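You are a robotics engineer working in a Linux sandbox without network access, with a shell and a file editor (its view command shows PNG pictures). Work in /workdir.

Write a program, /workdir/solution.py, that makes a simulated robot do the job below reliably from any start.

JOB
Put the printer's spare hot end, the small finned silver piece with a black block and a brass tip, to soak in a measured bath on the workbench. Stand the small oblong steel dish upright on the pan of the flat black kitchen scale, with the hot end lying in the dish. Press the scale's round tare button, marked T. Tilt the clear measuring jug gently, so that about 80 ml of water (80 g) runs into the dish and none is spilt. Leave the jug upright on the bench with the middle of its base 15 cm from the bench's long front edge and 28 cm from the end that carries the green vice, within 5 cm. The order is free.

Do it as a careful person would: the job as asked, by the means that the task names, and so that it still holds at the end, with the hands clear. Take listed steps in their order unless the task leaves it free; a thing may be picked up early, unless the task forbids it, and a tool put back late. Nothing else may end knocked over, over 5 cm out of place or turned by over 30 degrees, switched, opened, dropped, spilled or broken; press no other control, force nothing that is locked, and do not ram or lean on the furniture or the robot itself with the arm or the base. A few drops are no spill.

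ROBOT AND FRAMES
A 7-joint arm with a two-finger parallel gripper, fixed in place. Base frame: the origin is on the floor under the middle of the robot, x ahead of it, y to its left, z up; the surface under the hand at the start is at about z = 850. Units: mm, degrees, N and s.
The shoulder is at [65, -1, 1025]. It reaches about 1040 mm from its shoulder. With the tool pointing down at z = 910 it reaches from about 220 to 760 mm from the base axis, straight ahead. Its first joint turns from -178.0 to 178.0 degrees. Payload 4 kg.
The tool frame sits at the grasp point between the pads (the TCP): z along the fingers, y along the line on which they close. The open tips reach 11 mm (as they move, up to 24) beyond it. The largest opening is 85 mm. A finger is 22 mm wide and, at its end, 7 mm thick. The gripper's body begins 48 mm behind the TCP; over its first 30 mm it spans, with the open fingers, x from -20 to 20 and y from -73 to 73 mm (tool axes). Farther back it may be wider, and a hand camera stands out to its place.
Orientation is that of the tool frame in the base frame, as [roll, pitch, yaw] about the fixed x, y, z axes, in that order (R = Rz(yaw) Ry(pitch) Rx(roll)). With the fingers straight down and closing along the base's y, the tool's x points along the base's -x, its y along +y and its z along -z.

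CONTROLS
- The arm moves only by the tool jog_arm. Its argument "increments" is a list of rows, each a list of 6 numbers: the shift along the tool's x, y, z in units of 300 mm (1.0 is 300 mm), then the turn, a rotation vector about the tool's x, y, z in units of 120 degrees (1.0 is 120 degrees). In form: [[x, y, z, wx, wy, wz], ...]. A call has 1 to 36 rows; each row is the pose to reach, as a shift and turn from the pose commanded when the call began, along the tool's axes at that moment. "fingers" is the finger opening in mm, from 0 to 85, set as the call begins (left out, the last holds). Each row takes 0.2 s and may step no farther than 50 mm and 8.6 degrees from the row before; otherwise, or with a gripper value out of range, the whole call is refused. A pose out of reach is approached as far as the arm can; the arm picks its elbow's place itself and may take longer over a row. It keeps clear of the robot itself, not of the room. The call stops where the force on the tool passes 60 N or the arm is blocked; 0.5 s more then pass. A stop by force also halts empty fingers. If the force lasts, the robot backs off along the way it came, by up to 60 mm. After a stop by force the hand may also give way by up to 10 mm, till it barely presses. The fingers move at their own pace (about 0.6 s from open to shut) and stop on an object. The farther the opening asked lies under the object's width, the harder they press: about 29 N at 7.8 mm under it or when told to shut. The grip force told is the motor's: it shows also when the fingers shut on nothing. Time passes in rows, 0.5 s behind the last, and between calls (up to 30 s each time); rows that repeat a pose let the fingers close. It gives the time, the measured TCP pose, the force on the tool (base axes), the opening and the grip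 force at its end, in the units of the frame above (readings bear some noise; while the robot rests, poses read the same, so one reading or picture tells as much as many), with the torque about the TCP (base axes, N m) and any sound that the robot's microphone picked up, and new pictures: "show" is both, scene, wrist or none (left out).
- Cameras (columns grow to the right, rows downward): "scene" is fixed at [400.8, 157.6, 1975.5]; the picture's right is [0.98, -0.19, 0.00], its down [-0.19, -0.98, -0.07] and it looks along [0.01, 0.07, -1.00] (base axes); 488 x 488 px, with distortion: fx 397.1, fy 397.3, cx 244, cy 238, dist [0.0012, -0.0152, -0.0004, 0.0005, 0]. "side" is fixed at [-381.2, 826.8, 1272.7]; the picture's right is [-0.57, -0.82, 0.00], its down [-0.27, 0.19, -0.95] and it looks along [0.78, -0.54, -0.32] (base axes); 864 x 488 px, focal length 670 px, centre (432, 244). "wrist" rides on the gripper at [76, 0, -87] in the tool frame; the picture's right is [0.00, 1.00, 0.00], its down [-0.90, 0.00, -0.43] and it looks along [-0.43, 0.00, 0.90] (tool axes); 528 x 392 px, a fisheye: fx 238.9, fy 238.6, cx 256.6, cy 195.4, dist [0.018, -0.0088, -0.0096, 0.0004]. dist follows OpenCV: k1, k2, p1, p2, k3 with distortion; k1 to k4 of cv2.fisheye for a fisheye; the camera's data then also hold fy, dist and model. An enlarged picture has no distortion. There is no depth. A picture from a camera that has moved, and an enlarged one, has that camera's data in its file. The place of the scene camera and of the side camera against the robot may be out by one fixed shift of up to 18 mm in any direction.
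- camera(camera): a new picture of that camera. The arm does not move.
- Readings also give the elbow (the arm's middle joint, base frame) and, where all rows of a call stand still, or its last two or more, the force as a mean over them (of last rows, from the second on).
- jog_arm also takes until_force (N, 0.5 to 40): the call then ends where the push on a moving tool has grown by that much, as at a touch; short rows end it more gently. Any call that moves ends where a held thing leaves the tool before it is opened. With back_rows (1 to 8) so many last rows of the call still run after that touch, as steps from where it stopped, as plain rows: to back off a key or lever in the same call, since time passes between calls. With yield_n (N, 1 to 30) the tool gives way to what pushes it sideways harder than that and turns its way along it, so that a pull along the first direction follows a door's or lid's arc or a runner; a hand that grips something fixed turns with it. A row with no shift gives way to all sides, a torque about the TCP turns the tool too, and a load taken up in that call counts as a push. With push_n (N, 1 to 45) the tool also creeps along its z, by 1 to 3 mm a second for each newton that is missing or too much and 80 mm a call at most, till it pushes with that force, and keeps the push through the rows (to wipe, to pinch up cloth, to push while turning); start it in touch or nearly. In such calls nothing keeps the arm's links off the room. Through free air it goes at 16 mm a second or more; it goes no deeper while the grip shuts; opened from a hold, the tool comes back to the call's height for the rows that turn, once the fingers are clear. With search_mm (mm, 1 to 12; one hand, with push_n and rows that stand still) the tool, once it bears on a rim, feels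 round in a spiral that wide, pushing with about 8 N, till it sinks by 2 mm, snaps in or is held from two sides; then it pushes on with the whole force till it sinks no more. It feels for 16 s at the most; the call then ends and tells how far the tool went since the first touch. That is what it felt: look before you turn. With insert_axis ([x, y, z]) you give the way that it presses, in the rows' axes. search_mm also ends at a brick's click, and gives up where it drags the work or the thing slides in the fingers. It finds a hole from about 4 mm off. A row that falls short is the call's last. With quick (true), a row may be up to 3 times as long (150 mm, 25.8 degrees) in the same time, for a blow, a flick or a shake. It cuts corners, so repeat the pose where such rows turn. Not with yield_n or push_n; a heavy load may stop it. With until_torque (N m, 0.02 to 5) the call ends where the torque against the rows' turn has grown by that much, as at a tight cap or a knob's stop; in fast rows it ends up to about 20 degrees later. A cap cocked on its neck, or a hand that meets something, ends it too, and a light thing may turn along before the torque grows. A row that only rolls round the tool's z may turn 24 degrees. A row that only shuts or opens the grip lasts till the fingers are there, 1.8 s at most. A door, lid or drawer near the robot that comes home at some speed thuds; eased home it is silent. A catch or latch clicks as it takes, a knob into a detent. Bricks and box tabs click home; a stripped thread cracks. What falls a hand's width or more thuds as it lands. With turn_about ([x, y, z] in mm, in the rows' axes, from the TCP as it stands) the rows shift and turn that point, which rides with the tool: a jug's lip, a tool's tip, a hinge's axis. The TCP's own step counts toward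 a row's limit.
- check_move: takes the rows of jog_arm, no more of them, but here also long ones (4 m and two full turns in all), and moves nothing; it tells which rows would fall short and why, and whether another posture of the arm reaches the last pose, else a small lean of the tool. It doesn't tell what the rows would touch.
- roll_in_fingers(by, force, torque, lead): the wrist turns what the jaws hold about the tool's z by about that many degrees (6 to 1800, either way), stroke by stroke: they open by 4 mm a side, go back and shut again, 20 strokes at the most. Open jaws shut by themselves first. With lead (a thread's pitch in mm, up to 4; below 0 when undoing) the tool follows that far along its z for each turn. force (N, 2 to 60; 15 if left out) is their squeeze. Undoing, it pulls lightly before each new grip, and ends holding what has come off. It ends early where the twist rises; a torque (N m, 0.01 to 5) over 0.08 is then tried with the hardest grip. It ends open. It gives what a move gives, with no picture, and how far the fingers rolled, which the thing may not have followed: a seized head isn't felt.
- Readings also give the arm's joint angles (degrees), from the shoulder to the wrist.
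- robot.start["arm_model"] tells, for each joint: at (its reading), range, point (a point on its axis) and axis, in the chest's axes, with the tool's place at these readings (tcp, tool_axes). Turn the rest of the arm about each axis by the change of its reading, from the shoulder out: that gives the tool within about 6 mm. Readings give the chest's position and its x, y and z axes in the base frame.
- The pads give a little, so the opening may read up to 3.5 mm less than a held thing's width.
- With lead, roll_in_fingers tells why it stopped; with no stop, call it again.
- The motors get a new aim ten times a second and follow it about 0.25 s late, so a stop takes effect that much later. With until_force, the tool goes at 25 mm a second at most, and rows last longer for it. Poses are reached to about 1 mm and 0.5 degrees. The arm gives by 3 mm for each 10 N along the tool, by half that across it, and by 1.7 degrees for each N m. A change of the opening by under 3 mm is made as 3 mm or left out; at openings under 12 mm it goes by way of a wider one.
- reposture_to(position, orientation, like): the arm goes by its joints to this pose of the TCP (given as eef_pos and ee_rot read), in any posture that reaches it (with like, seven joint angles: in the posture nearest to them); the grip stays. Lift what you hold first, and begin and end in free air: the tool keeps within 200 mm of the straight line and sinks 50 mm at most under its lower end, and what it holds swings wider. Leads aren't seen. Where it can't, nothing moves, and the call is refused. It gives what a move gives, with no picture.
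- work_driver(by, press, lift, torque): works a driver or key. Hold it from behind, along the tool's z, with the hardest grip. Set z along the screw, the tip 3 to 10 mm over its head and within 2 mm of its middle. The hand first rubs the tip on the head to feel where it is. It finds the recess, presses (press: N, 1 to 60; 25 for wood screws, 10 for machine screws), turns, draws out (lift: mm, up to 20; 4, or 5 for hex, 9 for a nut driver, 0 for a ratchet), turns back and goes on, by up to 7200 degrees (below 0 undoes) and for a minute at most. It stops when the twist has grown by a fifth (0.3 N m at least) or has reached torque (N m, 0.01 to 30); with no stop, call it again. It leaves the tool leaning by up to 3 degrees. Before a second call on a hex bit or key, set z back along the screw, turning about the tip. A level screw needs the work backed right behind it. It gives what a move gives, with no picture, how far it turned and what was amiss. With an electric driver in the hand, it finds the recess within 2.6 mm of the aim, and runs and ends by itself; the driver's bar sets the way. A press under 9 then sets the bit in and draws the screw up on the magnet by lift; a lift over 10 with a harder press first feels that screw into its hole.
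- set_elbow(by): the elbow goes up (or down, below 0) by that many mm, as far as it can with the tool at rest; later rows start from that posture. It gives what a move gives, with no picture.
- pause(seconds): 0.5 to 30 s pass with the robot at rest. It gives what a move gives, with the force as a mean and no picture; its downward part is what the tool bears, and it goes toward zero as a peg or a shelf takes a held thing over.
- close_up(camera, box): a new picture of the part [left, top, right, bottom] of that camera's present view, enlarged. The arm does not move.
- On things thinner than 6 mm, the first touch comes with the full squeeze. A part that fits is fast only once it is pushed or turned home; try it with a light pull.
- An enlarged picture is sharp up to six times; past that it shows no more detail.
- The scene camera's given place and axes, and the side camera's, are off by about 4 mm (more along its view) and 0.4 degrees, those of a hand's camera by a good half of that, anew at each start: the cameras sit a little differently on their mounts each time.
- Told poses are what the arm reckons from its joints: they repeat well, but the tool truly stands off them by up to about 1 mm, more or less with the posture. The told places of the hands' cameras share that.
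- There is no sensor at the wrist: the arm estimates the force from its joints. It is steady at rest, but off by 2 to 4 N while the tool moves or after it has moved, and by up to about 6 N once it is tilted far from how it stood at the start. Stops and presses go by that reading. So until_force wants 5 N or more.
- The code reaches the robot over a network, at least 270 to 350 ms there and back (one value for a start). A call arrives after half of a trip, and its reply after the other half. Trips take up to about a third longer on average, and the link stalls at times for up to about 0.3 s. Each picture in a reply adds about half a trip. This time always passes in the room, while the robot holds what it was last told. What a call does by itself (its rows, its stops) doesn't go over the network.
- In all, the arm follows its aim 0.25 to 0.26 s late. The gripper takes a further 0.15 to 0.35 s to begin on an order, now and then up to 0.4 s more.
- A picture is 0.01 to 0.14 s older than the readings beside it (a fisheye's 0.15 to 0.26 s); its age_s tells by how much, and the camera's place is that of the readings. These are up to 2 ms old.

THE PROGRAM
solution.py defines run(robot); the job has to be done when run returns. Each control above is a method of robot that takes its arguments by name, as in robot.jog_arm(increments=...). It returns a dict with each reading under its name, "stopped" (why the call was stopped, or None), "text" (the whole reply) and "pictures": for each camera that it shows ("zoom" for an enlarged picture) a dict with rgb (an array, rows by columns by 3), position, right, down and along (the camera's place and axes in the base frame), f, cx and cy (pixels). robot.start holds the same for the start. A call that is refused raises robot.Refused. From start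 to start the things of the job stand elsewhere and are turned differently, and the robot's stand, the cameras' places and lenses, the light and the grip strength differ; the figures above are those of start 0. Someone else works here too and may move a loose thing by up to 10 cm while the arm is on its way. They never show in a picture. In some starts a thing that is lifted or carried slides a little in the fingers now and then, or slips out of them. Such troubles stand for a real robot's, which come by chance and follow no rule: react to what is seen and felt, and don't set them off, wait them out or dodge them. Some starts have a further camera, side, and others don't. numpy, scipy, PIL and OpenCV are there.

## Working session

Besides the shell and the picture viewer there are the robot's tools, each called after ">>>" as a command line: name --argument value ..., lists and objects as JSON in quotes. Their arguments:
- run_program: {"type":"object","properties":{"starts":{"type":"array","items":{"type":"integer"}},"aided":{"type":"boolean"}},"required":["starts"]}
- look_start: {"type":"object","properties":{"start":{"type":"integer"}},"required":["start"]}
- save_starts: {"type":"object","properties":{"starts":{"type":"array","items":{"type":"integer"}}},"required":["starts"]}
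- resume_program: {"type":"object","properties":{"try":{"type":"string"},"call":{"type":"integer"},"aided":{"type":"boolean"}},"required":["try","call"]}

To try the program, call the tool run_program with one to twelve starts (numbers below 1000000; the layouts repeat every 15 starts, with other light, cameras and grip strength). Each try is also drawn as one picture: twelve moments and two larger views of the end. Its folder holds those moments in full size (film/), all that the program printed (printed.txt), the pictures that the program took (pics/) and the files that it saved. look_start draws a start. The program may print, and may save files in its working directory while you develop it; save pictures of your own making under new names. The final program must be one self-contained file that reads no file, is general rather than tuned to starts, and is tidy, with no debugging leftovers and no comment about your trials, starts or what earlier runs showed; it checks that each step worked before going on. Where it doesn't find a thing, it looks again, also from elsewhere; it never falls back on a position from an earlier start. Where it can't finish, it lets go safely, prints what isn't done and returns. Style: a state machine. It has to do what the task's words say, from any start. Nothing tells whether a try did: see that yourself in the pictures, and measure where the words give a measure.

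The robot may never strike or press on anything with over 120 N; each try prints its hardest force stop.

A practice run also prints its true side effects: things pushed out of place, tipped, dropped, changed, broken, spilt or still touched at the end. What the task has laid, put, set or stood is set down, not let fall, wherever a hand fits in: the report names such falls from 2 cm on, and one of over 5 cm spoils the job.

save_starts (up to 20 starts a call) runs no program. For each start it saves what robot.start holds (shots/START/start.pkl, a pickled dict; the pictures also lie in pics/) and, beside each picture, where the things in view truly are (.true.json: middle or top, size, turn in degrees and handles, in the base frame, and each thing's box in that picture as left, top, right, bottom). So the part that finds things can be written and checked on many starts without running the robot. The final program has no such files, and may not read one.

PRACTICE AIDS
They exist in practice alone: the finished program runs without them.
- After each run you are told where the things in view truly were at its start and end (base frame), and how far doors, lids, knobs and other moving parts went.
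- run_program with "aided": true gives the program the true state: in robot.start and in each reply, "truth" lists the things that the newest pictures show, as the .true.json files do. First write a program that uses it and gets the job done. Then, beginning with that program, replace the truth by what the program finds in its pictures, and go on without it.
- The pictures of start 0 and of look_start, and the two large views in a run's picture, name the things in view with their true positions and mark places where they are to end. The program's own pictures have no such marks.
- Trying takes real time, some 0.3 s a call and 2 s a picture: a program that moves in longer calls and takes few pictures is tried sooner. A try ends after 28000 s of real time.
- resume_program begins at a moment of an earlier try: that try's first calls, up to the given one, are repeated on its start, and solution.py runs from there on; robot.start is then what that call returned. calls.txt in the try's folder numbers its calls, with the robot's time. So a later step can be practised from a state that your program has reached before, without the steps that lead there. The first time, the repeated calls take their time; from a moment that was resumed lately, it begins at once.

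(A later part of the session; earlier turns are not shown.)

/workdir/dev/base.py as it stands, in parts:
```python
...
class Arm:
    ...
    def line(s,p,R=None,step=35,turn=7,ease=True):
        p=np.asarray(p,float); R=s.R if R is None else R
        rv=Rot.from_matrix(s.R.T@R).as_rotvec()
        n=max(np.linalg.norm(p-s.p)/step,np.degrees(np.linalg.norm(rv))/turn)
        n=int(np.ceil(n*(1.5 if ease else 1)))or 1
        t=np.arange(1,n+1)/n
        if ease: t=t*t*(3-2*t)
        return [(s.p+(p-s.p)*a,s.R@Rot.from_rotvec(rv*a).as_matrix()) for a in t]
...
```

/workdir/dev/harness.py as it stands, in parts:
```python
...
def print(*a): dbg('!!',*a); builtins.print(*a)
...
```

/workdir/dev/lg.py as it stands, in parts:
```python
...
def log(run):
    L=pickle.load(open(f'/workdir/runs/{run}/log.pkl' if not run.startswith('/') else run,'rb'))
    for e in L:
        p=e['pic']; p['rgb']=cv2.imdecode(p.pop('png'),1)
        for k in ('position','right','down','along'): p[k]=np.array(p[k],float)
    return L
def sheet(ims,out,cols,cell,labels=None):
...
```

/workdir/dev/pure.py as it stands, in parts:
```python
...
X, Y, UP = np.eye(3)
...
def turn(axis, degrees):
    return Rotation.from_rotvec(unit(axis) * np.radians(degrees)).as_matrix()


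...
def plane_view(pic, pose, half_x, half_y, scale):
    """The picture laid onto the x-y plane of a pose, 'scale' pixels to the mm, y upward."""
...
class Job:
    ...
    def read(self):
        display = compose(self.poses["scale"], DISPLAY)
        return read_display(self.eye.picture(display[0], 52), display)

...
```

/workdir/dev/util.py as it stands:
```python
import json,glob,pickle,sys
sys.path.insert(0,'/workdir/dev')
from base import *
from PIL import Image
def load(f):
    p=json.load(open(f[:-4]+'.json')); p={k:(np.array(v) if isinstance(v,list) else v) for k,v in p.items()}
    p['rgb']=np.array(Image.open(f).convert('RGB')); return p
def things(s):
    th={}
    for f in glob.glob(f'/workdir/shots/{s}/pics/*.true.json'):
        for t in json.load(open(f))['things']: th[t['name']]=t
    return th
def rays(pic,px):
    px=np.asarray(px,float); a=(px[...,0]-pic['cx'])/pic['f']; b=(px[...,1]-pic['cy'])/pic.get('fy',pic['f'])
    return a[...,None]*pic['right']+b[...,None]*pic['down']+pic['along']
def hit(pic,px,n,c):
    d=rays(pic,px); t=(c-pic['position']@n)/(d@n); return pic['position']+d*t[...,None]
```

```bash
cd /workdir/dev; cat harness.py; cat t15.py; cat lg.py; cat /tmp/pt.py; cat summ.py; cat pr.sh; cat p_bench.py p_ocr.py; ls ../runs | tail -30
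```

```text
# ======================= DEV HARNESS =======================
import pickle, builtins, time as _time, traceback
_OUT=open('out.txt','w'); _LOG=[]; _T={}; _J=[None]
np.set_printoptions(precision=1, suppress=True, linewidth=170)
def dbg(*a): _OUT.write(' '.join(map(str,a))+'\n'); _OUT.flush()
def print(*a): dbg('!!',*a); builtins.print(*a)
_pin=picture_in
_TN={'scale':'kitchen scale','dish':'steel dish','hot end':'spare hot end','jug':'measuring jug'}
def picture_in(reply):
    pic=_pin(reply); q=dict(pic); q['png']=cv2.imencode('.png',q.pop('rgb'))[1]; tr={t['name']:t for t in reply.get('truth',[])}; _T.update(tr)
    f=sys._getframe(1); names=[]
    while f: names.append(f.f_code.co_name); f=f.f_back
    tag='/'.join(n for n in names[::-1] if n in vars(Job) and n not in ('run',)); j=_J[0]
    _LOG.append(dict(tag='%d %s'%(len(_LOG),tag),cam=list(reply['pictures'])[0],pic=q,truth=tr,p=j and j.arm.p,R=j and j.arm.R,gap=j and j.arm.gap,tint=j and j.eye.tint,poses=j and dict(j.poses)))
    return pic
import sys
_loc=locate
def locate(view,shape,centre,reach,*a):
    r=_loc(view,shape,centre,reach,*a); t=_T.get(_TN[shape]); e=''
    if t and 'yaw' in t:
        c=np.array(t['centre'],float)-(13.5*turn(UP,t['yaw'])[:,0] if shape=='jug' else 0); dy=wrap(r[2]-t['yaw']); dy=wrap(2*dy)/2 if shape=='dish' else dy
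        e='err %s %.0f'%((turn(UP,-t['yaw'])@(r[1]-c))[:2],dy)
    dbg('    #%d %s locate %s %.2f'%(len(_LOG)-1,sys._getframe(2).f_code.co_name,shape,r[0]),r[1],round(r[2]),'off %.0f'%np.linalg.norm(r[1]-centre),e); return r
_m=match
def match(view,shape,*a,**k):
    r=_m(view,shape,*a,**k)
    if shape=='dish front': dbg('    #%d dish front %.2f'%(len(_LOG)-1,r[0][0]),turn(UP,-a[2])@(r[0][1]-a[0]),r[0][2]-a[2])
    return r
_fs=figure_scores
def figure_scores(v,P):
    r=_fs(v,P); dbg('    #%d figures %.2f'%(len(_LOG)-1,r.max())); return r
def _wrapm(name,show):
    f=getattr(Job,name)
    def g(self,*a,**k):
        if show=='state': dbg('== %s t=%.0f cpu=%.0f'%(name,self.arm.reply['time'],_time.process_time()),self.arm.p,'gap',self.arm.gap,'q',np.round(self.arm.joints))
        r=f(self,*a,**k)
        if callable(show): dbg('    '+name,show(self,r,a))
        return r
    g.__name__=name; setattr(Job,name,g)
for _n in 'survey inspect fetch_dish set_dish fetch_hot_end lay_hot_end tare fetch_jug bring_jug pour set_jug check_jug recover give_up report'.split(): _wrapm(_n,'state')
_wrapm('read',lambda s,r,a:'#%d %s tilt %s t %.1f gap %.1f'%(len(_LOG)-1,r,s.tilt and round(s.tilt,1),s.arm.reply['time'],s.arm.gap))
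_wrapm('track_jug',lambda s,r,a:(s.rim,s.rim_shift,s.arm.gap))
_wrapm('lower',lambda s,r,a:'early %.1f gap %.1f'%(s.held_pose()[0][2]-a[0][0][2],s.arm.gap))
_wrapm('pinch',lambda s,r,a:'gap %.1f'%s.arm.gap)
_wrapm('choose_grip',lambda s,r,a:'room %.0f'%r[0]+str(r[1][0])+str(r[1][1][:,2]*100))
_wrapm('guesses',lambda s,r,a:(a[0],np.array(r)[1:,:2].tolist()))
def run(robot):
    try:
        j=Job(robot); _J[0]=j; j.run(); dbg('goal',j.jug_place)
    except Exception: dbg(traceback.format_exc()); raise
    finally: pickle.dump(_LOG,open('log.pkl','wb'))
from lg import log
import sys,re,glob,pickle,os
from scipy.optimize import least_squares
exec(open('pure.py').read()); src=open('t_lib.py').read(); exec(src[src.index('def jug_truth'):])
np.set_printoptions(precision=0,suppress=True,linewidth=170)
def cases(pats):
  for d in sorted(sum([glob.glob('/workdir/runs/'+a+'*') for a in pats],[])):
    r=d.split('/')[-1]; L=log(r); t=open(d+'/out.txt').read(); last=RIM_GRIP
    sh={int(n):np.array(eval(s)) for n,s in re.findall(r'#(\d+) figures \S+\n    track_jug \(array\(.*?\), array\((.*?)\)',t)}
    for n,e in enumerate(L):
        tr=e['truth'].get('measuring jug')
        if 'figures' not in e['tag'] or not tr: continue
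        o,Q,x=jug_truth(tr); h,G=Q.T@(e['p']-o),Q.T@e['R']
        f=least_squares(lambda c:np.r_[rim_grip(*c)[0]-h,2*turn_vector(G.T@rim_grip(*c)[1])],RIM_GRIP)
        if n in sh and np.abs(f.fun).max()<20: yield r,n,e,f.x,sh[n],last
        last=f.x if n in sh else RIM_GRIP
if __name__=='__main__':
  for r,n,e,true,shift,last in cases(sys.argv[1:]):
    v=View(e['pic'],e['tint'],hand_mask(e['pic'],e['p'],e['R'],e['gap']))
    rims=np.array([last[0],last[1],0])+grid((12,16,34),(3,2,2))
    s=figure_scores(v,[held_jug((e['p'],e['R']),q,shift) for q in rims]); ok=np.abs(rims[:,2]-true[2])<9; k=s.argmax()
    if s[~ok].max()>0.85*s[ok].max() or true[2]<12: print(r,n,'true',true,'best',rims[k],'right %.2f wrong %.2f'%(s[ok].max(),s[~ok].max()),rims[~ok][s[~ok].argmax()][2],'gap',e['gap'])
    else: print('.',end='')
from util import *
def log(run):
    L=pickle.load(open(f'/workdir/runs/{run}/log.pkl' if not run.startswith('/') else run,'rb'))
    for e in L:
        p=e['pic']; p['rgb']=cv2.imdecode(p.pop('png'),1)
        for k in ('position','right','down','along'): p[k]=np.array(p[k],float)
    return L
def sheet(ims,out,cols,cell,labels=None):
    ims=[np.float32(i) for i in ims]
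    ims=[cv2.resize(np.dstack([i]*3) if i.ndim==2 else i,(cell,int(i.shape[0]*cell/i.shape[1])),interpolation=cv2.INTER_AREA if i.shape[1]>cell else cv2.INTER_LINEAR) for i in ims]
    h=max(i.shape[0] for i in ims); S=np.zeros((h*((len(ims)+cols-1)//cols),cell*cols,3),np.uint8)
    for k,i in enumerate(ims):
        i=np.ascontiguousarray(np.clip(i,0,255).astype(np.uint8))
        if labels: cv2.putText(i,str(labels[k]),(3,12),0,.42,(255,0,255),1,cv2.LINE_AA)
        S[h*(k//cols):h*(k//cols)+i.shape[0],cell*(k%cols):cell*(k%cols+1)]=i
    cv2.imwrite('/workdir/dev/'+out,S[...,::-1])
if __name__=='__main__':
    import re
    L=[e for r in sys.argv[4:] for e in log(r) if re.search(sys.argv[1],e['tag']+' '+e['cam'])]
    sheet([e['pic']['rgb'] for e in L],'m0.png',int(sys.argv[2]),int(sys.argv[3]),[e['tag'] for e in L])
def sub(f,a,b):
    s=open(f).read(); assert s.count(a)==1,(s.count(a),a); open(f,'w').write(s.replace(a,b))
def between(f,a,b,new):
    s=open(f).read(); i=s.index(a); j=s.index(b,i); open(f,'w').write(s[:i]+new+s[j:])
import sys,re,glob,numpy as np
for d in sorted(sum([glob.glob('/workdir/runs/'+a+'*') for a in sys.argv[1:]],[]),key=lambda d:(d.split('_')[0],int(d.split('start')[-1]))):
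    t=open(d+'/out.txt').read(); L=t.split('\n')
    st=''.join({'survey':'S','inspect':'.','fetch_dish':'d','set_dish':'D','fetch_hot_end':'h','lay_hot_end':'H','tare':'T','fetch_jug':'j','bring_jug':'B','pour':'P','set_jug':'J','check_jug':'c','recover':'!','give_up':'X','report':''}[m] for m in re.findall(r'^== (\w+)',t,re.M))
    def lo(p): 
        v=[float(x) for x in re.findall(p+r' (\d\.\d\d)',t)]; return '%.2f'%min(v) if v else '-'
    rd=re.findall(r'read #\d+ (\w+) tilt (\S+)',t); pr=[(a,b) for a,b in rd if b!='None']
    on=[b for a,b in pr if a not in('0','None')]
    print(d.split('/')[-1],st,'| sc',lo('look_for locate scale'),'di',lo('look_for locate dish'),lo('has_moved locate dish'),lo('fetch_dish locate dish'),'he',lo('look_for locate hot end'),lo('has_moved locate hot end'),lo('fetch_hot_end locate hot end'),'jug',lo('locate jug'),lo('figures'),'front',lo('dish front'),
      '| onset',on[:1],'max',max([float(b) for a,b in pr]+[0]),'None',sum(a=='None' for a,b in rd),'g',rd[-1][0] if rd else '-','early',re.findall(r'early (\S+)',t))
    for l in L:
        if l.startswith(('!!','Traceback')) and 'job is done' not in l: print('      ',l[:150])
for d in $(ls -d /workdir/runs/$1*); do echo -n "$(basename $d): "; grep -E "read #|== pour|== set_jug" $d/out.txt | awk '/== pour/{printf "|P| "; f=1; p=-1; next} /== set_jug/{if(f)printf "|J| "; next} f{ if($3!=p && $3!="0") printf "%s ", $3; else if ($3!="0") printf ". "; p=$3}'; echo; done


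# --------------------------------------------------------------- the bench

CELL, CELLS = 5, 240


def bench_map(views):
    """Which cells of the bench's plane the views show, and which of them as wood or as green paint."""
    maps = [view.maps(BENCH_Z * UP, CELLS, CELL, {"wood", "green"}) for view in views]
    seen = sum(1 - m["hidden"] for m in maps)
    return seen > 0.6, *(largest_patch(sum(m[name] for m in maps) > 0.5 * seen + 0.03) for name in ("wood", "green"))


def largest_patch(mask):
    labels, count = ndimage.label(ndimage.binary_opening(mask, iterations=2))
    return labels == 1 + np.bincount(labels.ravel(), minlength=2)[1:].argmax()


def cell_places(mask):
    return np.column_stack([(np.argwhere(mask) - CELLS) * CELL, np.full(mask.sum(), BENCH_Z)])


def front_edge(views):
    """The straight edge of the wood that faces the robot: the direction into the bench, and the distance."""
    seen, wood, _ = bench_map(views)
    border = cell_places(wood & ~ndimage.binary_erosion(wood) & ndimage.binary_erosion(seen, iterations=4))
    wood, depths, lines = cell_places(wood), np.r_[-2000, 50:700:CELL], []
    for angle in np.arange(0, 360, 0.5):
        inward = turn(UP, angle)[:, 0]
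        on_line = np.convolve(np.histogram(border @ inward, depths[1:])[0], [1, 2, 1], "same") / 2
        in_front = np.cumsum(np.histogram(wood @ inward + 15, depths)[0])[:-1]
        merit = on_line - 0.02 * in_front
        lines.append((merit.max(), angle, depths[1 + merit.argmax()]))
    length, angle, depth = max(lines)
    if length * CELL < 200:
        raise Trouble("I do not see the bench's front edge")
    return turn(UP, angle)[:, 0], depth


def vice_corner(views, inward, depth):
    """The bench's front corner at the vice, and the direction of the front edge towards it."""
    seen, wood, vice = bench_map(views)
    if vice.sum() * CELL ** 2 < 8000:
        raise Trouble("I do not see the vice")
    wood, vice = cell_places(wood), cell_places(vice).mean(axis=0)
    along = np.cross(inward, UP) * np.sign((vice - wood.mean(axis=0)) @ np.cross(inward, UP))
    wood = wood[(np.abs((wood - vice) @ along) < 250) & (np.abs(wood @ inward - depth - 40) < 90)]
    if len(wood) > 500:
        corner = (np.percentile(wood @ along, 99) + CELL) * along + (np.percentile(wood @ inward, 1) - CELL) * inward
        beyond = corner + np.outer([30, 30, -40, -120], along) + np.outer([30, 100, -25, -25], inward)
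        if seen[tuple((np.round(beyond[:, :2] / CELL).astype(int) + CELLS).clip(0, 2 * CELLS).T)].all():
            return at_height(corner, BENCH_Z), along
    raise Trouble("I do not see the bench's corner at the vice")


# ------------------------------------------------------------- the display

def plane_view(pic, pose, half_x, half_y, scale):
    """The picture laid onto the x-y plane of a pose, 'scale' pixels to the mm, y upward."""
    origin, axes = pose
    xs = (np.arange(int(2 * half_x * scale)) + 0.5) / scale - half_x
    ys = half_y - (np.arange(int(2 * half_y * scale)) + 0.5) / scale
    px = project(pic, origin + xs[None, :, None] * axes[:, 0] + ys[:, None, None] * axes[:, 1])
    return cv2.remap(pic["rgb"], px.astype(np.float32), None, cv2.INTER_LINEAR)


# The display's letters, 12 x 15 mm: one hexadecimal number for each row of dots.
LETTERS = {
    "0": "0f0 3f8 39c 70e 70e 70e 70e 70e 70e 70e 70e 30c 39c 1f8 0f0",
    "1": "070 1f0 3f0 370 070 070 070 070 070 070 070 070 070 3fe 3fe",
    "2": "1f8 3fc 79c 70e 00e 01c 01c 038 0f0 1e0 3c0 780 7fc 7fe 7fe",
    "3": "1f0 3fc 79e 70e 00e 01c 078 0f8 03c 00e 00e 70e 79e 3fc 0f0",
    "4": "03c 03c 07c 0fc 0dc 19c 39c 31c 61c 61c fff 7fe 01c 01c 018",
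    "5": "3fc 3fe 380 300 700 778 7fc 79e 00e 00e 00e 70e 79e 3fc 0f0",
    "6": "0f8 1fc 39c 700 700 730 7fc 7be 70e 70e 70e 70e 3dc 1fc 0f0",
    "7": "7fe 7fe 7fe 00c 01c 018 038 070 070 0e0 0e0 0e0 0c0 1c0 1c0",
    "8": "1f8 3fc 79e 70e 70e 30c 1f8 1f8 38e 70e 70e 70e 70e 3fc 0f8",
    "9": "1f0 3fc 79c 70e 70e 70e 70e 79e 3fe 0ce 00e 30c 79c 3f8 1f0",
    "g": "3e6 39e 70e 70e 70e 70e 70e 70e 71e 3fe 1ee 00e 30e 39c 1f8",
}


def letter_image(rows):
    dots = np.float32([[int(bit) for bit in format(int(row, 16), "012b")] for row in rows.split()])
    return cv2.GaussianBlur(np.kron(np.pad(1 - dots, 1, constant_values=1), np.ones((2, 2), np.float32)), (0, 0), 1.3)


LETTER_IMAGES = {letter: letter_image(rows) for letter, rows in LETTERS.items()}


def read_display(pic, pose):
    """The grams shown by the display near this pose, or None if it is unreadable."""
    view = plane_view(pic, pose, 56, 30, 4)[..., 1].astype(np.float32)
    grey = cv2.GaussianBlur(cv2.resize(view, None, fx=0.5, fy=0.5, interpolation=cv2.INTER_AREA), (0, 0), 0.7)
    grey[::2] += 1      # a perfectly even patch would match anything
    fits = {letter: cv2.matchTemplate(grey, image, cv2.TM_CCOEFF_NORMED) for letter, image in LETTER_IMAGES.items()}
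    _, best, _, (col, row) = cv2.minMaxLoc(fits["g"][10:-2, 64:])
    if best < 0.72:
        return None
    col, row = col + 64, row + 10
    ink, paper = np.percentile(grey[row:row + 34, col:col + 28], [5, 95])
    digits, left, top = "", col - 36, row - 8
    while len(digits) < 3:
        if left < 3:
            return None
        darkest, brightest = np.percentile(grey[top + 5:top + 30, left + 14:left + 23], [3, 97])
        if digits and brightest - darkest < 0.3 * (paper - ink) and darkest > (ink + paper) / 2:
            break
        near = np.array([fits[d][top - 2:top + 3, left - 3:left + 4] for d in "0123456789"])
        second, first = np.sort(near.max(axis=(1, 2)))[-2:]
        if first < 0.75 or first - second < 0.025:
            return None
        digit, _, shift = np.unravel_index(near.argmax(), near.shape)
        digits, left = str(digit) + digits, left + shift - 3 - 23
    return int(digits)
019_start28
019_start33
019_start4
019_start8
020_start0
020_start8
021_start0
021_start1
021_start2
021_start20
021_start22
021_start25
021_start28
021_start3
022_start20
022_start25
023_start20
024_start20
025_start20
026_start20
027_start2
027_start22
027_start25
027_start31
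027_start34
027_start36
027_start39
027_start41
027_start42
027_start44
```

```bash
cd /workdir/dev; cat > v7.py <<'E'
from lg import *
ims=[];lb=[]
for r,ns in (('027_start34',(46,55)),('027_start39',(29,30,34))):
    L=log(r)
    for n in ns:
        ims.append(L[n]['pic']['rgb']); lb.append(r[4:]+' '+L[n]['tag'][:30]); print(r,n,L[n]['tag'],L[n]['truth'].get('spare hot end'))
L=log('027_start22')
for e in L:
    if e['tag'].endswith('look_for') and 'spare hot end' in e['truth'] and e['pic']['f']>500: 
        print(e['tag'],e['pic']['f'],e['truth']['spare hot end']);
sheet(ims,'m0.png',3,500,lb)
E
python3 v7.py; grep -n "" ../runs/027_start34/out.txt | sed -n 1,140p | cut -c1-200
```

```text
027_start34 46 46 inspect/find/look_for {'name': 'spare hot end', 'centre': [268.0, 368.0, 861.0], 'size': [62.0, 22.0, 22.0], 'yaw': -67.0, 'tilt': 180, 'foot_top_z': [850.0, 872.0]}
027_start34 55 55 inspect/find/look_for {'name': 'spare hot end', 'centre': [268.0, 368.0, 861.0], 'size': [62.0, 22.0, 22.0], 'yaw': -67.0, 'tilt': 180, 'foot_top_z': [850.0, 872.0]}
027_start39 29 29 inspect/find/look_for {'name': 'spare hot end', 'centre': [485.0, 169.0, 861.0], 'size': [62.0, 22.0, 22.0], 'yaw': 95.0, 'tilt': 180, 'foot_top_z': [850.0, 872.0]}
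027_start39 30 30 inspect/find/look_for {'name': 'spare hot end', 'centre': [485.0, 169.0, 861.0], 'size': [62.0, 22.0, 22.0], 'yaw': 95.0, 'tilt': 180, 'foot_top_z': [850.0, 872.0]}
027_start39 34 34 inspect/find/look_for {'name': 'spare hot end', 'centre': [485.0, 169.0, 861.0], 'size': [62.0, 22.0, 22.0], 'yaw': 95.0, 'tilt': 180, 'foot_top_z': [850.0, 872.0]}
12 inspect/find/look_for 911.4 {'name': 'spare hot end', 'centre': [527.0, 267.0, 861.0], 'size': [62.0, 22.0, 22.0], 'yaw': -105.0, 'tilt': 0, 'foot_top_z': [850.0, 872.0]}
13 inspect/find/look_for 1444.9 {'name': 'spare hot end', 'centre': [527.0, 267.0, 861.0], 'size': [62.0, 22.0, 22.0], 'yaw': -105.0, 'tilt': 0, 'foot_top_z': [850.0, 872.0]}
17 inspect/find/look_for 864.1 {'name': 'spare hot end', 'centre': [527.0, 267.0, 861.0], 'size': [62.0, 22.0, 22.0], 'yaw': -105.0, 'tilt': 0, 'foot_top_z': [850.0, 872.0]}
18 inspect/find/look_for 1440.5 {'name': 'spare hot end', 'centre': [527.0, 267.0, 861.0], 'size': [62.0, 22.0, 22.0], 'yaw': -105.0, 'tilt': 0, 'foot_top_z': [850.0, 872.0]}
26 inspect/find/look_for 865.6 {'name': 'spare hot end', 'centre': [527.0, 267.0, 861.0], 'size': [62.0, 22.0, 22.0], 'yaw': -105.0, 'tilt': 0, 'foot_top_z': [850.0, 872.0]}
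27 inspect/find/look_for 1444.9 {'name': 'spare hot end', 'centre': [527.0, 267.0, 861.0], 'size': [62.0, 22.0, 22.0], 'yaw': -105.0, 'tilt': 0, 'foot_top_z': [850.0, 872.0]}
33 inspect/find/look_for 864.1 {'name': 'spare hot end', 'centre': [201.0, 693.0, 883.0], 'size': [62.0, 22.0, 22.0], 'yaw': 138.0, 'tilt': 0, 'foot_top_z': [872.0, 894.0]}
34 inspect/find/look_for 1338.6 {'name': 'spare hot end', 'centre': [201.0, 693.0, 883.0], 'size': [62.0, 22.0, 22.0], 'yaw': 138.0, 'tilt': 0, 'foot_top_z': [872.0, 894.0]}
36 inspect/find/look_for 861.7 {'name': 'spare hot end', 'centre': [201.0, 693.0, 883.0], 'size': [62.0, 22.0, 22.0], 'yaw': 138.0, 'tilt': 0, 'foot_top_z': [872.0, 894.0]}
37 inspect/find/look_for 1340.5 {'name': 'spare hot end', 'centre': [201.0, 693.0, 883.0], 'size': [62.0, 22.0, 22.0], 'yaw': 138.0, 'tilt': 0, 'foot_top_z': [872.0, 894.0]}
41 fetch_jug/find/look_for 500.6 {'name': 'spare hot end', 'centre': [201.0, 693.0, 883.0], 'size': [62.0, 22.0, 22.0], 'yaw': 138.0, 'tilt': 0, 'foot_top_z': [872.0, 894.0]}
1:== survey t=0 cpu=1 [ 346.   147.7 1166.3] gap 85.0 q [ 18.   2.  -9.  83.   0.  96. 153.]
2:== inspect t=26 cpu=3 [  17.4  491.6 1153.8] gap 0.0 q [ 66.  15. -39.  75.  12.  75.  -9.]
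3:    guesses ('jug', [[767.1, 230.5], [474.5, 690.2], [-3.1999999999999993, 405.29999999999995]])
4:    #10 look_for locate jug 0.71 [749.1 203.3 850. ] -46 off 33 err [-0.8  3.1] -0
5:    guesses ('scale', [[299.5, 633.2], [349.5, 678.2], [250.70000000000005, 586.7]])
6:    #11 look_for locate scale 0.88 [298.3 632.  850. ] -45 off 2 err [-2.6  1.6] 0
7:    guesses ('dish', [[558.1, 138.5], [309.70000000000005, 550.7], [915.1, 264.5]])
8:    #12 look_for locate dish 0.86 [558.1 140.5 850. ] 163 off 2 err [-2.3 -3.3] -1
9:    guesses ('hot end', [[891.1, 248.5], [635.1, 232.5], [597.1, 142.5]])
10:    #13 look_for locate hot end 0.42 [874.9 252.1 850. ] 41 off 17 err [-82.  228.5] 146
11:    #15 look_for locate hot end 0.42 [876.3 252.1 850. ] 35 off 9 err [-82.4 229.8] 140
12:    #16 look_for locate hot end 0.41 [767.8 239.9 850. ] 33 off 9 err [-42.5 128.2] 138
13:    #17 look_for locate hot end 0.44 [873.2 255.2 850. ] 31 off 19 err [-84.6 226. ] 136
14:    #19 look_for locate hot end 0.44 [872.5 254.5 850. ] 31 off 5 err [-83.7 225.5] 136
15:    #20 look_for locate hot end 0.42 [767.6 244.1 850. ] 51 off 5 err [-46.5 126.9] 156
16:    #21 look_for locate hot end 0.88 [633.  234.5 850. ] -105 off 3 err [-2.4 -0.6] 0
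17:== fetch_dish t=74 cpu=18 [ 549.6  273.3 1143.1] gap 0.0 q [ 54.  21.  22.  70.  10.  71. -10.]
18:    choose_grip room 34[ 0. 29. 33.][   0.    0. -100.]
19:    #22 has_moved locate dish 0.72 [556.1 138.5 850. ] 164 off 3 err [-0.9 -0.8] 0
20:    pinch gap 2.8
21:    #23 fetch_dish locate dish 0.58 [558.1 139.5 850. ] -17 off 2 err [-1.9 -1.1] -1
22:== set_dish t=97 cpu=20 [564.2 166.7 927. ] gap 2.8 q [ 22.  35.   7.  79.  -4.  65. -30.]
23:!! set dish: the hand did not get where it was sent (stopped in row 11: the held thing left the tool; the commanded pose is now the measured one)
24:== recover t=103 cpu=20 [413.3 243.4 927.4] gap 0.0 q [ 30.  24.  -7. 100.   3.  56.  -6.]
25:== inspect t=105 cpu=20 [ 412.9  243.1 1075.1] gap 0.0 q [29. 16. -7. 82.  2. 82. -5.]
26:    #24 look_for locate scale 0.88 [299.5 632.  850. ] -45 off 1 err [-1.8  2.5] 0
27:    #25 look_for locate dish 0.85 [464.3 197.6 850. ] -176 off 42 err [-2.6 -3.4] 0
28:    #26 look_for locate hot end 0.83 [636.4 233.9 850. ] -103 off 3 err [-2.7  2.8] 2
29:== fetch_dish t=116 cpu=22 [ 551.8  200.4 1136.1] gap 0.0 q [24. 11.  2. 84. -1. 58.  1.]
30:    choose_grip room 118[  0. -29.  33.][   0.    0. -100.]
31:    #27 has_moved locate dish 0.68 [463.3 197.6 850. ] 3 off 1 err [-1.6 -3.5] -1
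32:    pinch gap 2.8
33:    #28 fetch_dish locate dish 0.58 [464.3 198.6 850. ] 4 off 1 err [-2.4 -1.5] 1
34:== set_dish t=137 cpu=24 [465.1 168.1 927.7] gap 2.8 q [ 27.  24.   6.  99.  -3.  57. -17.]
35:    lower early 0.9 gap 2.8
36:== inspect t=157 cpu=24 [298.3 630.7 957.3] gap 22.0 q [  71.   59.    9.   27.   -8.   95. -112.]
37:    #29 look_for locate scale 0.88 [298.3 632.  850. ] -45 off 1 err [-2.6  1.6] 0
38:    #30 look_for locate dish 0.92 [318.  656.1 868. ] -45 off 4 err [ 3.  -2.9] 0
39:    #31 look_for locate hot end 0.82 [636.5 234.7 850. ] -103 off 1 err [-3.5  2.7] 2
40:== fetch_hot_end t=173 cpu=26 [ 556.8  201.9 1137.5] gap 0.0 q [27. 11.  7. 84. -2. 58.  2.]
41:    choose_grip room -0[-25.   -4.2  33. ][ 37.5  17.7 -91. ]
42:== fetch_jug t=173 cpu=26 [ 556.8  201.9 1137.5] gap 0.0 q [27. 11.  7. 84. -2. 58.  2.]
43:    #32 look_for locate jug 0.63 [749.9 204.9 850. ] -44 off 2 err [-1.3  4.8] 0
44:    pinch gap 7.7
45:    #33 figures 0.31
46:== set_jug t=197 cpu=28 [ 697.9  186.7 1016.7] gap 7.3 q [  3.  64.   6.  12. -38. 110. -76.]
47:    #34 figures 0.31
48:    #34 figures 0.36
49:    track_jug (array([116. ,  31. ,  20.5]), array([-1., -4.,  3.]), 7.3)
50:    #35 figures 0.33
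51:    #35 figures 0.34
52:    track_jug (array([117.,  31.,  22.]), array([-1., -4.,  3.]), 7.3)
53:    #36 figures 0.33
54:    #36 figures 0.35
55:    track_jug (array([116. ,  31.5,  21.5]), array([-1., -4.,  3.]), 7.3)
56:    #37 figures 0.33
57:    #37 figures 0.38
58:    track_jug (array([117.,  31.,  22.]), array([-1., -4.,  3.]), 7.3)
59:    lower early 1.8 gap 6.6
60:== inspect t=222 cpu=29 [ 628.   -78.6 1029.4] gap 29.7 q [-18.  53.  12.  35. -34. 111. -48.]
61:    #38 look_for locate scale 0.87 [298.3 632.  850. ] -45 off 0 err [-2.6  1.6] 0
62:    #39 look_for locate dish 0.91 [318.  655.1 868. ] -45 off 1 err [ 2.3 -2.2] 0
63:    #40 look_for locate hot end 0.82 [635.2 233.4 850. ] -103 off 2 err [-1.9  1.8] 2
64:== fetch_hot_end t=245 cpu=31 [ 554.8  200.7 1136.8] gap 0.0 q [22. 11.  0. 84. -0. 58.  1.]
65:    choose_grip room 220[-21.    0.   33.7][ 20.8   0.  -97.8]
66:    #41 has_moved locate hot end 0.69 [631.8 233.3 850. ] -105 off 3 err [-0.9 -1.5] 0
67:    pinch gap 22.0
68:    #42 fetch_hot_end locate hot end 0.59 [632.6 240.7 850. ] -104 off 7 err [-8.6 -1.7] 1
69:== lay_hot_end t=267 cpu=33 [636.3 253.7 928. ] gap 22.0 q [28. 58. -1. 34. 10. 96. 47.]
70:!! lay hot end: the hand did not get where it was sent (stopped in row 18: the held thing left the tool; the commanded pose is now the measured one)
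71:== recover t=275 cpu=33 [208.3 438.3 927.7] gap 0.0 q [ 70.  27.  11.  96. -20.  59. -80.]
72:== inspect t=277 cpu=33 [ 208.1  437.7 1075. ] gap 0.0 q [ 71.  20.  11.  78. -16.  82. -87.]
73:    #43 look_for locate scale 0.87 [298.3 632.  850. ] -45 off 0 err [-2.6  1.6] 0
74:    #44 look_for locate dish 0.92 [318.  656.1 868. ] -45 off 1 err [ 3.  -2.9] 0
75:    #45 look_for locate hot end 0.23 [235.7 402.9 850. ] 161 off 64 err [-44.8 -16.1] -132
76:    #47 look_for locate hot end 0.51 [243.6 562.7 868. ] 43 off 54 err [-188.8   53.6] 110
77:    #48 look_for locate hot end 0.43 [ 76.6 322.1 850. ] 107 off 11 err [ -32.6 -194.1] 174
78:    #49 look_for locate hot end 0.23 [144.5 402.9 850. ] 67 off 64 err [ -80.4 -100. ] 134
79:    #51 look_for locate hot end 0.50 [253.5 556.6 868. ] 43 off 51 err [-179.3   60.4] 110
80:    #52 look_for locate hot end 0.42 [ 73.3 332.1 850. ] 195 off 5 err [ -43.1 -193.2] -98
81:    #53 look_for locate hot end 0.25 [144.5 402.9 850. ] 73 off 64 err [ -80.4 -100. ] 140
82:    #55 look_for locate hot end 0.28 [244.3 372.  850. ] -115 off 20 err [-13.  -20.2] -48
83:    #56 look_for locate hot end 0.53 [240.3 564.6 868. ] 43 off 4 err [-191.8   51.3] 110
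84:!! inspect: the hand did not get where it was sent (out of reach)
85:== recover t=314 cpu=41 [ -40.4  379.5 1152.1] gap 0.0 q [  41.   33. -113.   91.   46.   90.  -45.]
86:== inspect t=314 cpu=41 [ -40.4  379.5 1152.1] gap 0.0 q [  41.   33. -113.   91.   46.   90.  -45.]
87:    #57 look_for locate scale 0.87 [299.5 632.  850. ] -45 off 1 err [-1.8  2.5] 0
88:    #58 look_for locate dish 0.91 [318.  656.1 868. ] -45 off 0 err [ 3.  -2.9] 0
89:    #59 look_for locate hot end 0.23 [235.7 402.9 850. ] 161 off 64 err [-44.8 -16.1] -132
90:    #61 look_for locate hot end 0.51 [243.6 562.7 868. ] 43 off 55 err [-188.8   53.6] 110
91:    #62 look_for locate hot end 0.42 [ 39.7 322.1 850. ] 55 off 34 err [ -47.  -228.1] 122
92:    #63 look_for locate hot end 0.21 [144.5 402.9 850. ] 71 off 64 err [ -80.4 -100. ] 138
93:    #65 look_for locate hot end 0.51 [246.1 562.7 868. ] 47 off 57 err [-187.8   55.9] 114
94:    #66 look_for locate hot end 0.42 [118.1 343.2 850. ] 85 off 43 err [ -35.8 -147.7] 152
95:    #67 look_for locate hot end 0.23 [144.5 402.9 850. ] 79 off 64 err [ -80.4 -100. ] 146
96:    #69 look_for locate hot end 0.28 [243.  368.5 850. ] -111 off 23 err [-10.3 -22.8] -44
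97:    #70 look_for locate hot end 0.53 [239.6 565.3 868. ] 43 off 4 err [-192.7   51. ] 110
98:!! inspect: the hand did not get where it was sent (out of reach)
99:== recover t=352 cpu=50 [ -41.   379.5 1151.4] gap 0.0 q [  41.   32. -112.   91.   46.   90.  -45.]
100:== inspect t=352 cpu=50 [ -41.   379.5 1151.4] gap 0.0 q [  41.   32. -112.   91.   46.   90.  -45.]
101:    #71 look_for locate scale 0.87 [298.3 632.  850. ] -45 off 1 err [-2.6  1.6] 0
102:    #72 look_for locate dish 0.91 [318.  655.1 868. ] -45 off 1 err [ 2.3 -2.2] 0
103:    #73 look_for locate hot end 0.22 [144.5 402.9 850. ] 85 off 64 err [ -80.4 -100. ] 152
104:    #75 look_for locate hot end 0.51 [243.6 562.7 868. ] 45 off 55 err [-188.8   53.6] 112
105:    #76 look_for locate hot end 0.42 [ 78.5 320.7 850. ] 99 off 13 err [ -30.5 -192.9] 166
106:    #77 look_for locate hot end 0.20 [144.5 402.9 850. ] 69 off 64 err [ -80.4 -100. ] 136
107:    #79 look_for locate hot end 0.50 [253.5 556.6 868. ] 43 off 51 err [-179.3   60.4] 110
108:    #80 look_for locate hot end 0.42 [ 76.1 332.1 850. ] 195 off 4 err [ -42.  -190.7] -98
109:    #81 look_for locate hot end 0.22 [144.5 402.9 850. ] 79 off 64 err [ -80.4 -100. ] 146
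110:    #83 look_for locate hot end 0.28 [243.7 372.  850. ] -115 off 20 err [-13.2 -20.8] -48
111:    #84 look_for locate hot end 0.53 [240.3 564.6 868. ] 43 off 4 err [-191.8   51.3] 110
112:!! inspect: the hand did not get where it was sent (out of reach)
113:== recover t=391 cpu=58 [ -41.   379.5 1152.2] gap 0.0 q [  44.   36. -116.   91.   50.   95.  -50.]
114:== inspect t=391 cpu=58 [ -41.   379.5 1152.2] gap 0.0 q [  44.   36. -116.   91.   50.   95.  -50.]
115:    #85 look_for locate scale 0.86 [298.3 632.  850. ] -45 off 0 err [-2.6  1.6] 0
116:    #86 look_for locate dish 0.91 [318.  656.1 868. ] 135 off 1 err [ 3.  -2.9] 0
117:    #87 look_for locate hot end 0.21 [235.7 402.9 850. ] 161 off 64 err [-44.8 -16.1] -132
118:    #89 look_for locate hot end 0.51 [243.6 562.7 868. ] 43 off 54 err [-188.8   53.6] 110
119:    #90 look_for locate hot end 0.42 [ 78.5 323.4 850. ] 103 off 11 err [ -33.  -191.8] 170
120:    #91 look_for locate hot end 0.23 [144.5 402.9 850. ] 79 off 64 err [ -80.4 -100. ] 146
121:    #93 look_for locate hot end 0.50 [246.1 563.4 868. ] 47 off 59 err [-188.5   56.2] 114
122:    #94 look_for locate hot end 0.43 [ 74.7 333.4 850. ] -155 off 5 err [ -43.7 -191.4] -88
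123:    #95 look_for locate hot end 0.22 [144.5 402.9 850. ] 79 off 64 err [ -80.4 -100. ] 146
124:    #97 look_for locate hot end 0.28 [243.6 368.5 850. ] -111 off 22 err [-10.  -22.2] -44
125:    #98 look_for locate hot end 0.54 [240.3 565.3 868. ] 43 off 4 err [-192.5   51.6] 110
126:!! inspect: the hand did not get where it was sent (out of reach)
127:== recover t=429 cpu=67 [ -40.6  379.6 1151.2] gap 0.0 q [  39.   31. -112.   91.   44.   89.  -43.]
128:== inspect t=429 cpu=67 [ -40.6  379.6 1151.2] gap 0.0 q [  39.   31. -112.   91.   44.   89.  -43.]
129:    #99 look_for locate scale 0.87 [298.3 632.  850. ] -45 off 0 err [-2.6  1.6] 0
130:    #100 look_for locate dish 0.91 [318.  656.1 868. ] -45 off 0 err [ 3.  -2.9] 0
131:    #101 look_for locate hot end 0.22 [144.5 402.9 850. ] 85 off 64 err [ -80.4 -100. ] 152
132:    #103 look_for locate hot end 0.52 [253.  553.8 868. ] 47 off 50 err [-176.9   58.8] 114
133:    #104 look_for locate hot end 0.52 [214.3 583.6 868. ] 139 off 32 err [-219.5   34.8] -154
134:    #105 look_for locate hot end 0.21 [144.5 402.9 850. ] 71 off 64 err [ -80.4 -100. ] 138
135:    #107 look_for locate hot end 0.51 [253.5 555.9 868. ] 39 off 51 err [-178.7   60.1] 106
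136:    #108 look_for locate hot end 0.42 [ 74.6 334.1 850. ] -165 off 7 err [ -44.4 -191.3] -98
137:    #109 look_for locate hot end 0.24 [144.5 402.9 850. ] 79 off 64 err [ -80.4 -100. ] 146
138:    #111 look_for locate hot end 0.28 [244.3 372.  850. ] -115 off 20 err [-13.  -20.2] -48
139:    #112 look_for locate hot end 0.53 [236.8 566.  868. ] 47 off 6 err [-194.5   48.7] 114
140:!! inspect: the hand did not get where it was sent (out of reach)
```

View /workdir/dev/m0.png

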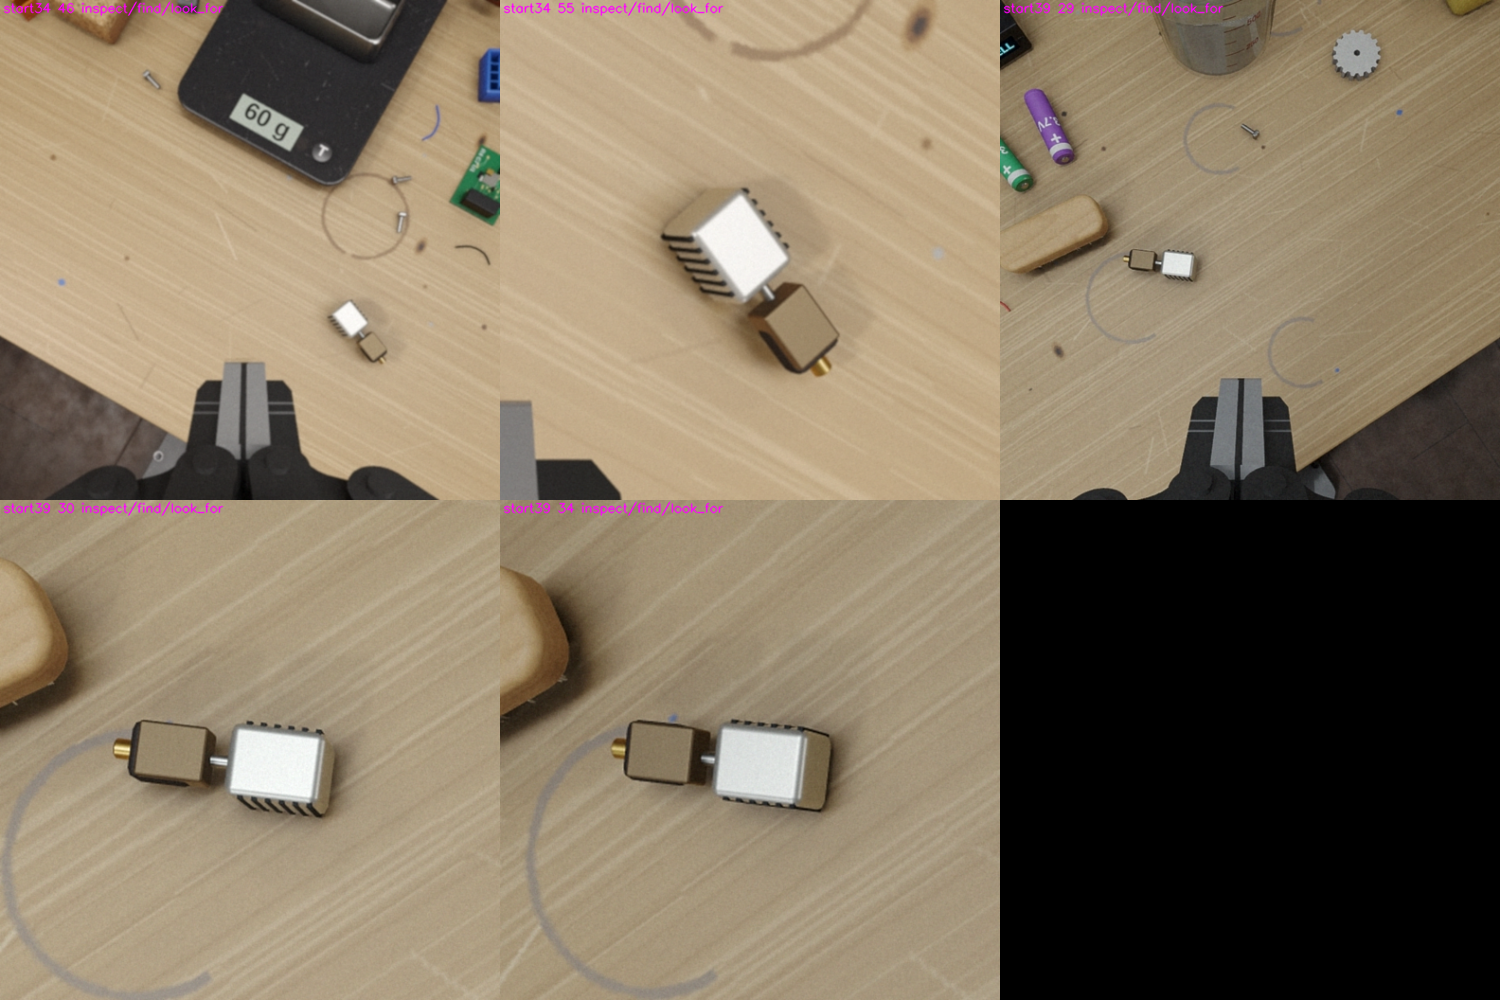

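```bash
cd /workdir/dev; cat > v8.py <<'E'
from lg import *
exec(open('pure.py').read())
ims=[];lb=[]
for r,ns in (('027_start34',(21,40,41,42,46,55)),('027_start39',(29,30,34)),('027_start22',(13,34,37))):
    L=log(r)
    for n in ns:
        e=L[n]; t=e['truth'].get('spare hot end')
        if not t: continue
        pose=(np.array(t['centre'])+10*UP,turn(UP,t['yaw']))
        im=plane_view(e['pic'],pose,45,30,5).copy()
        for x in range(-40,41,10): cv2.line(im,((x+45)*5,0),((x+45)*5,12),(255,0,0),1)
        for y in range(-20,21,10): cv2.line(im,(0,(y+30)*5),(12,(y+30)*5),(255,0,0),1)
        ims.append(im); lb.append(r[4:]+' '+e['tag'][:30])
sheet(ims,'m0.png',3,450,lb)
E
python3 v8.py
```

```text
(no output)
```

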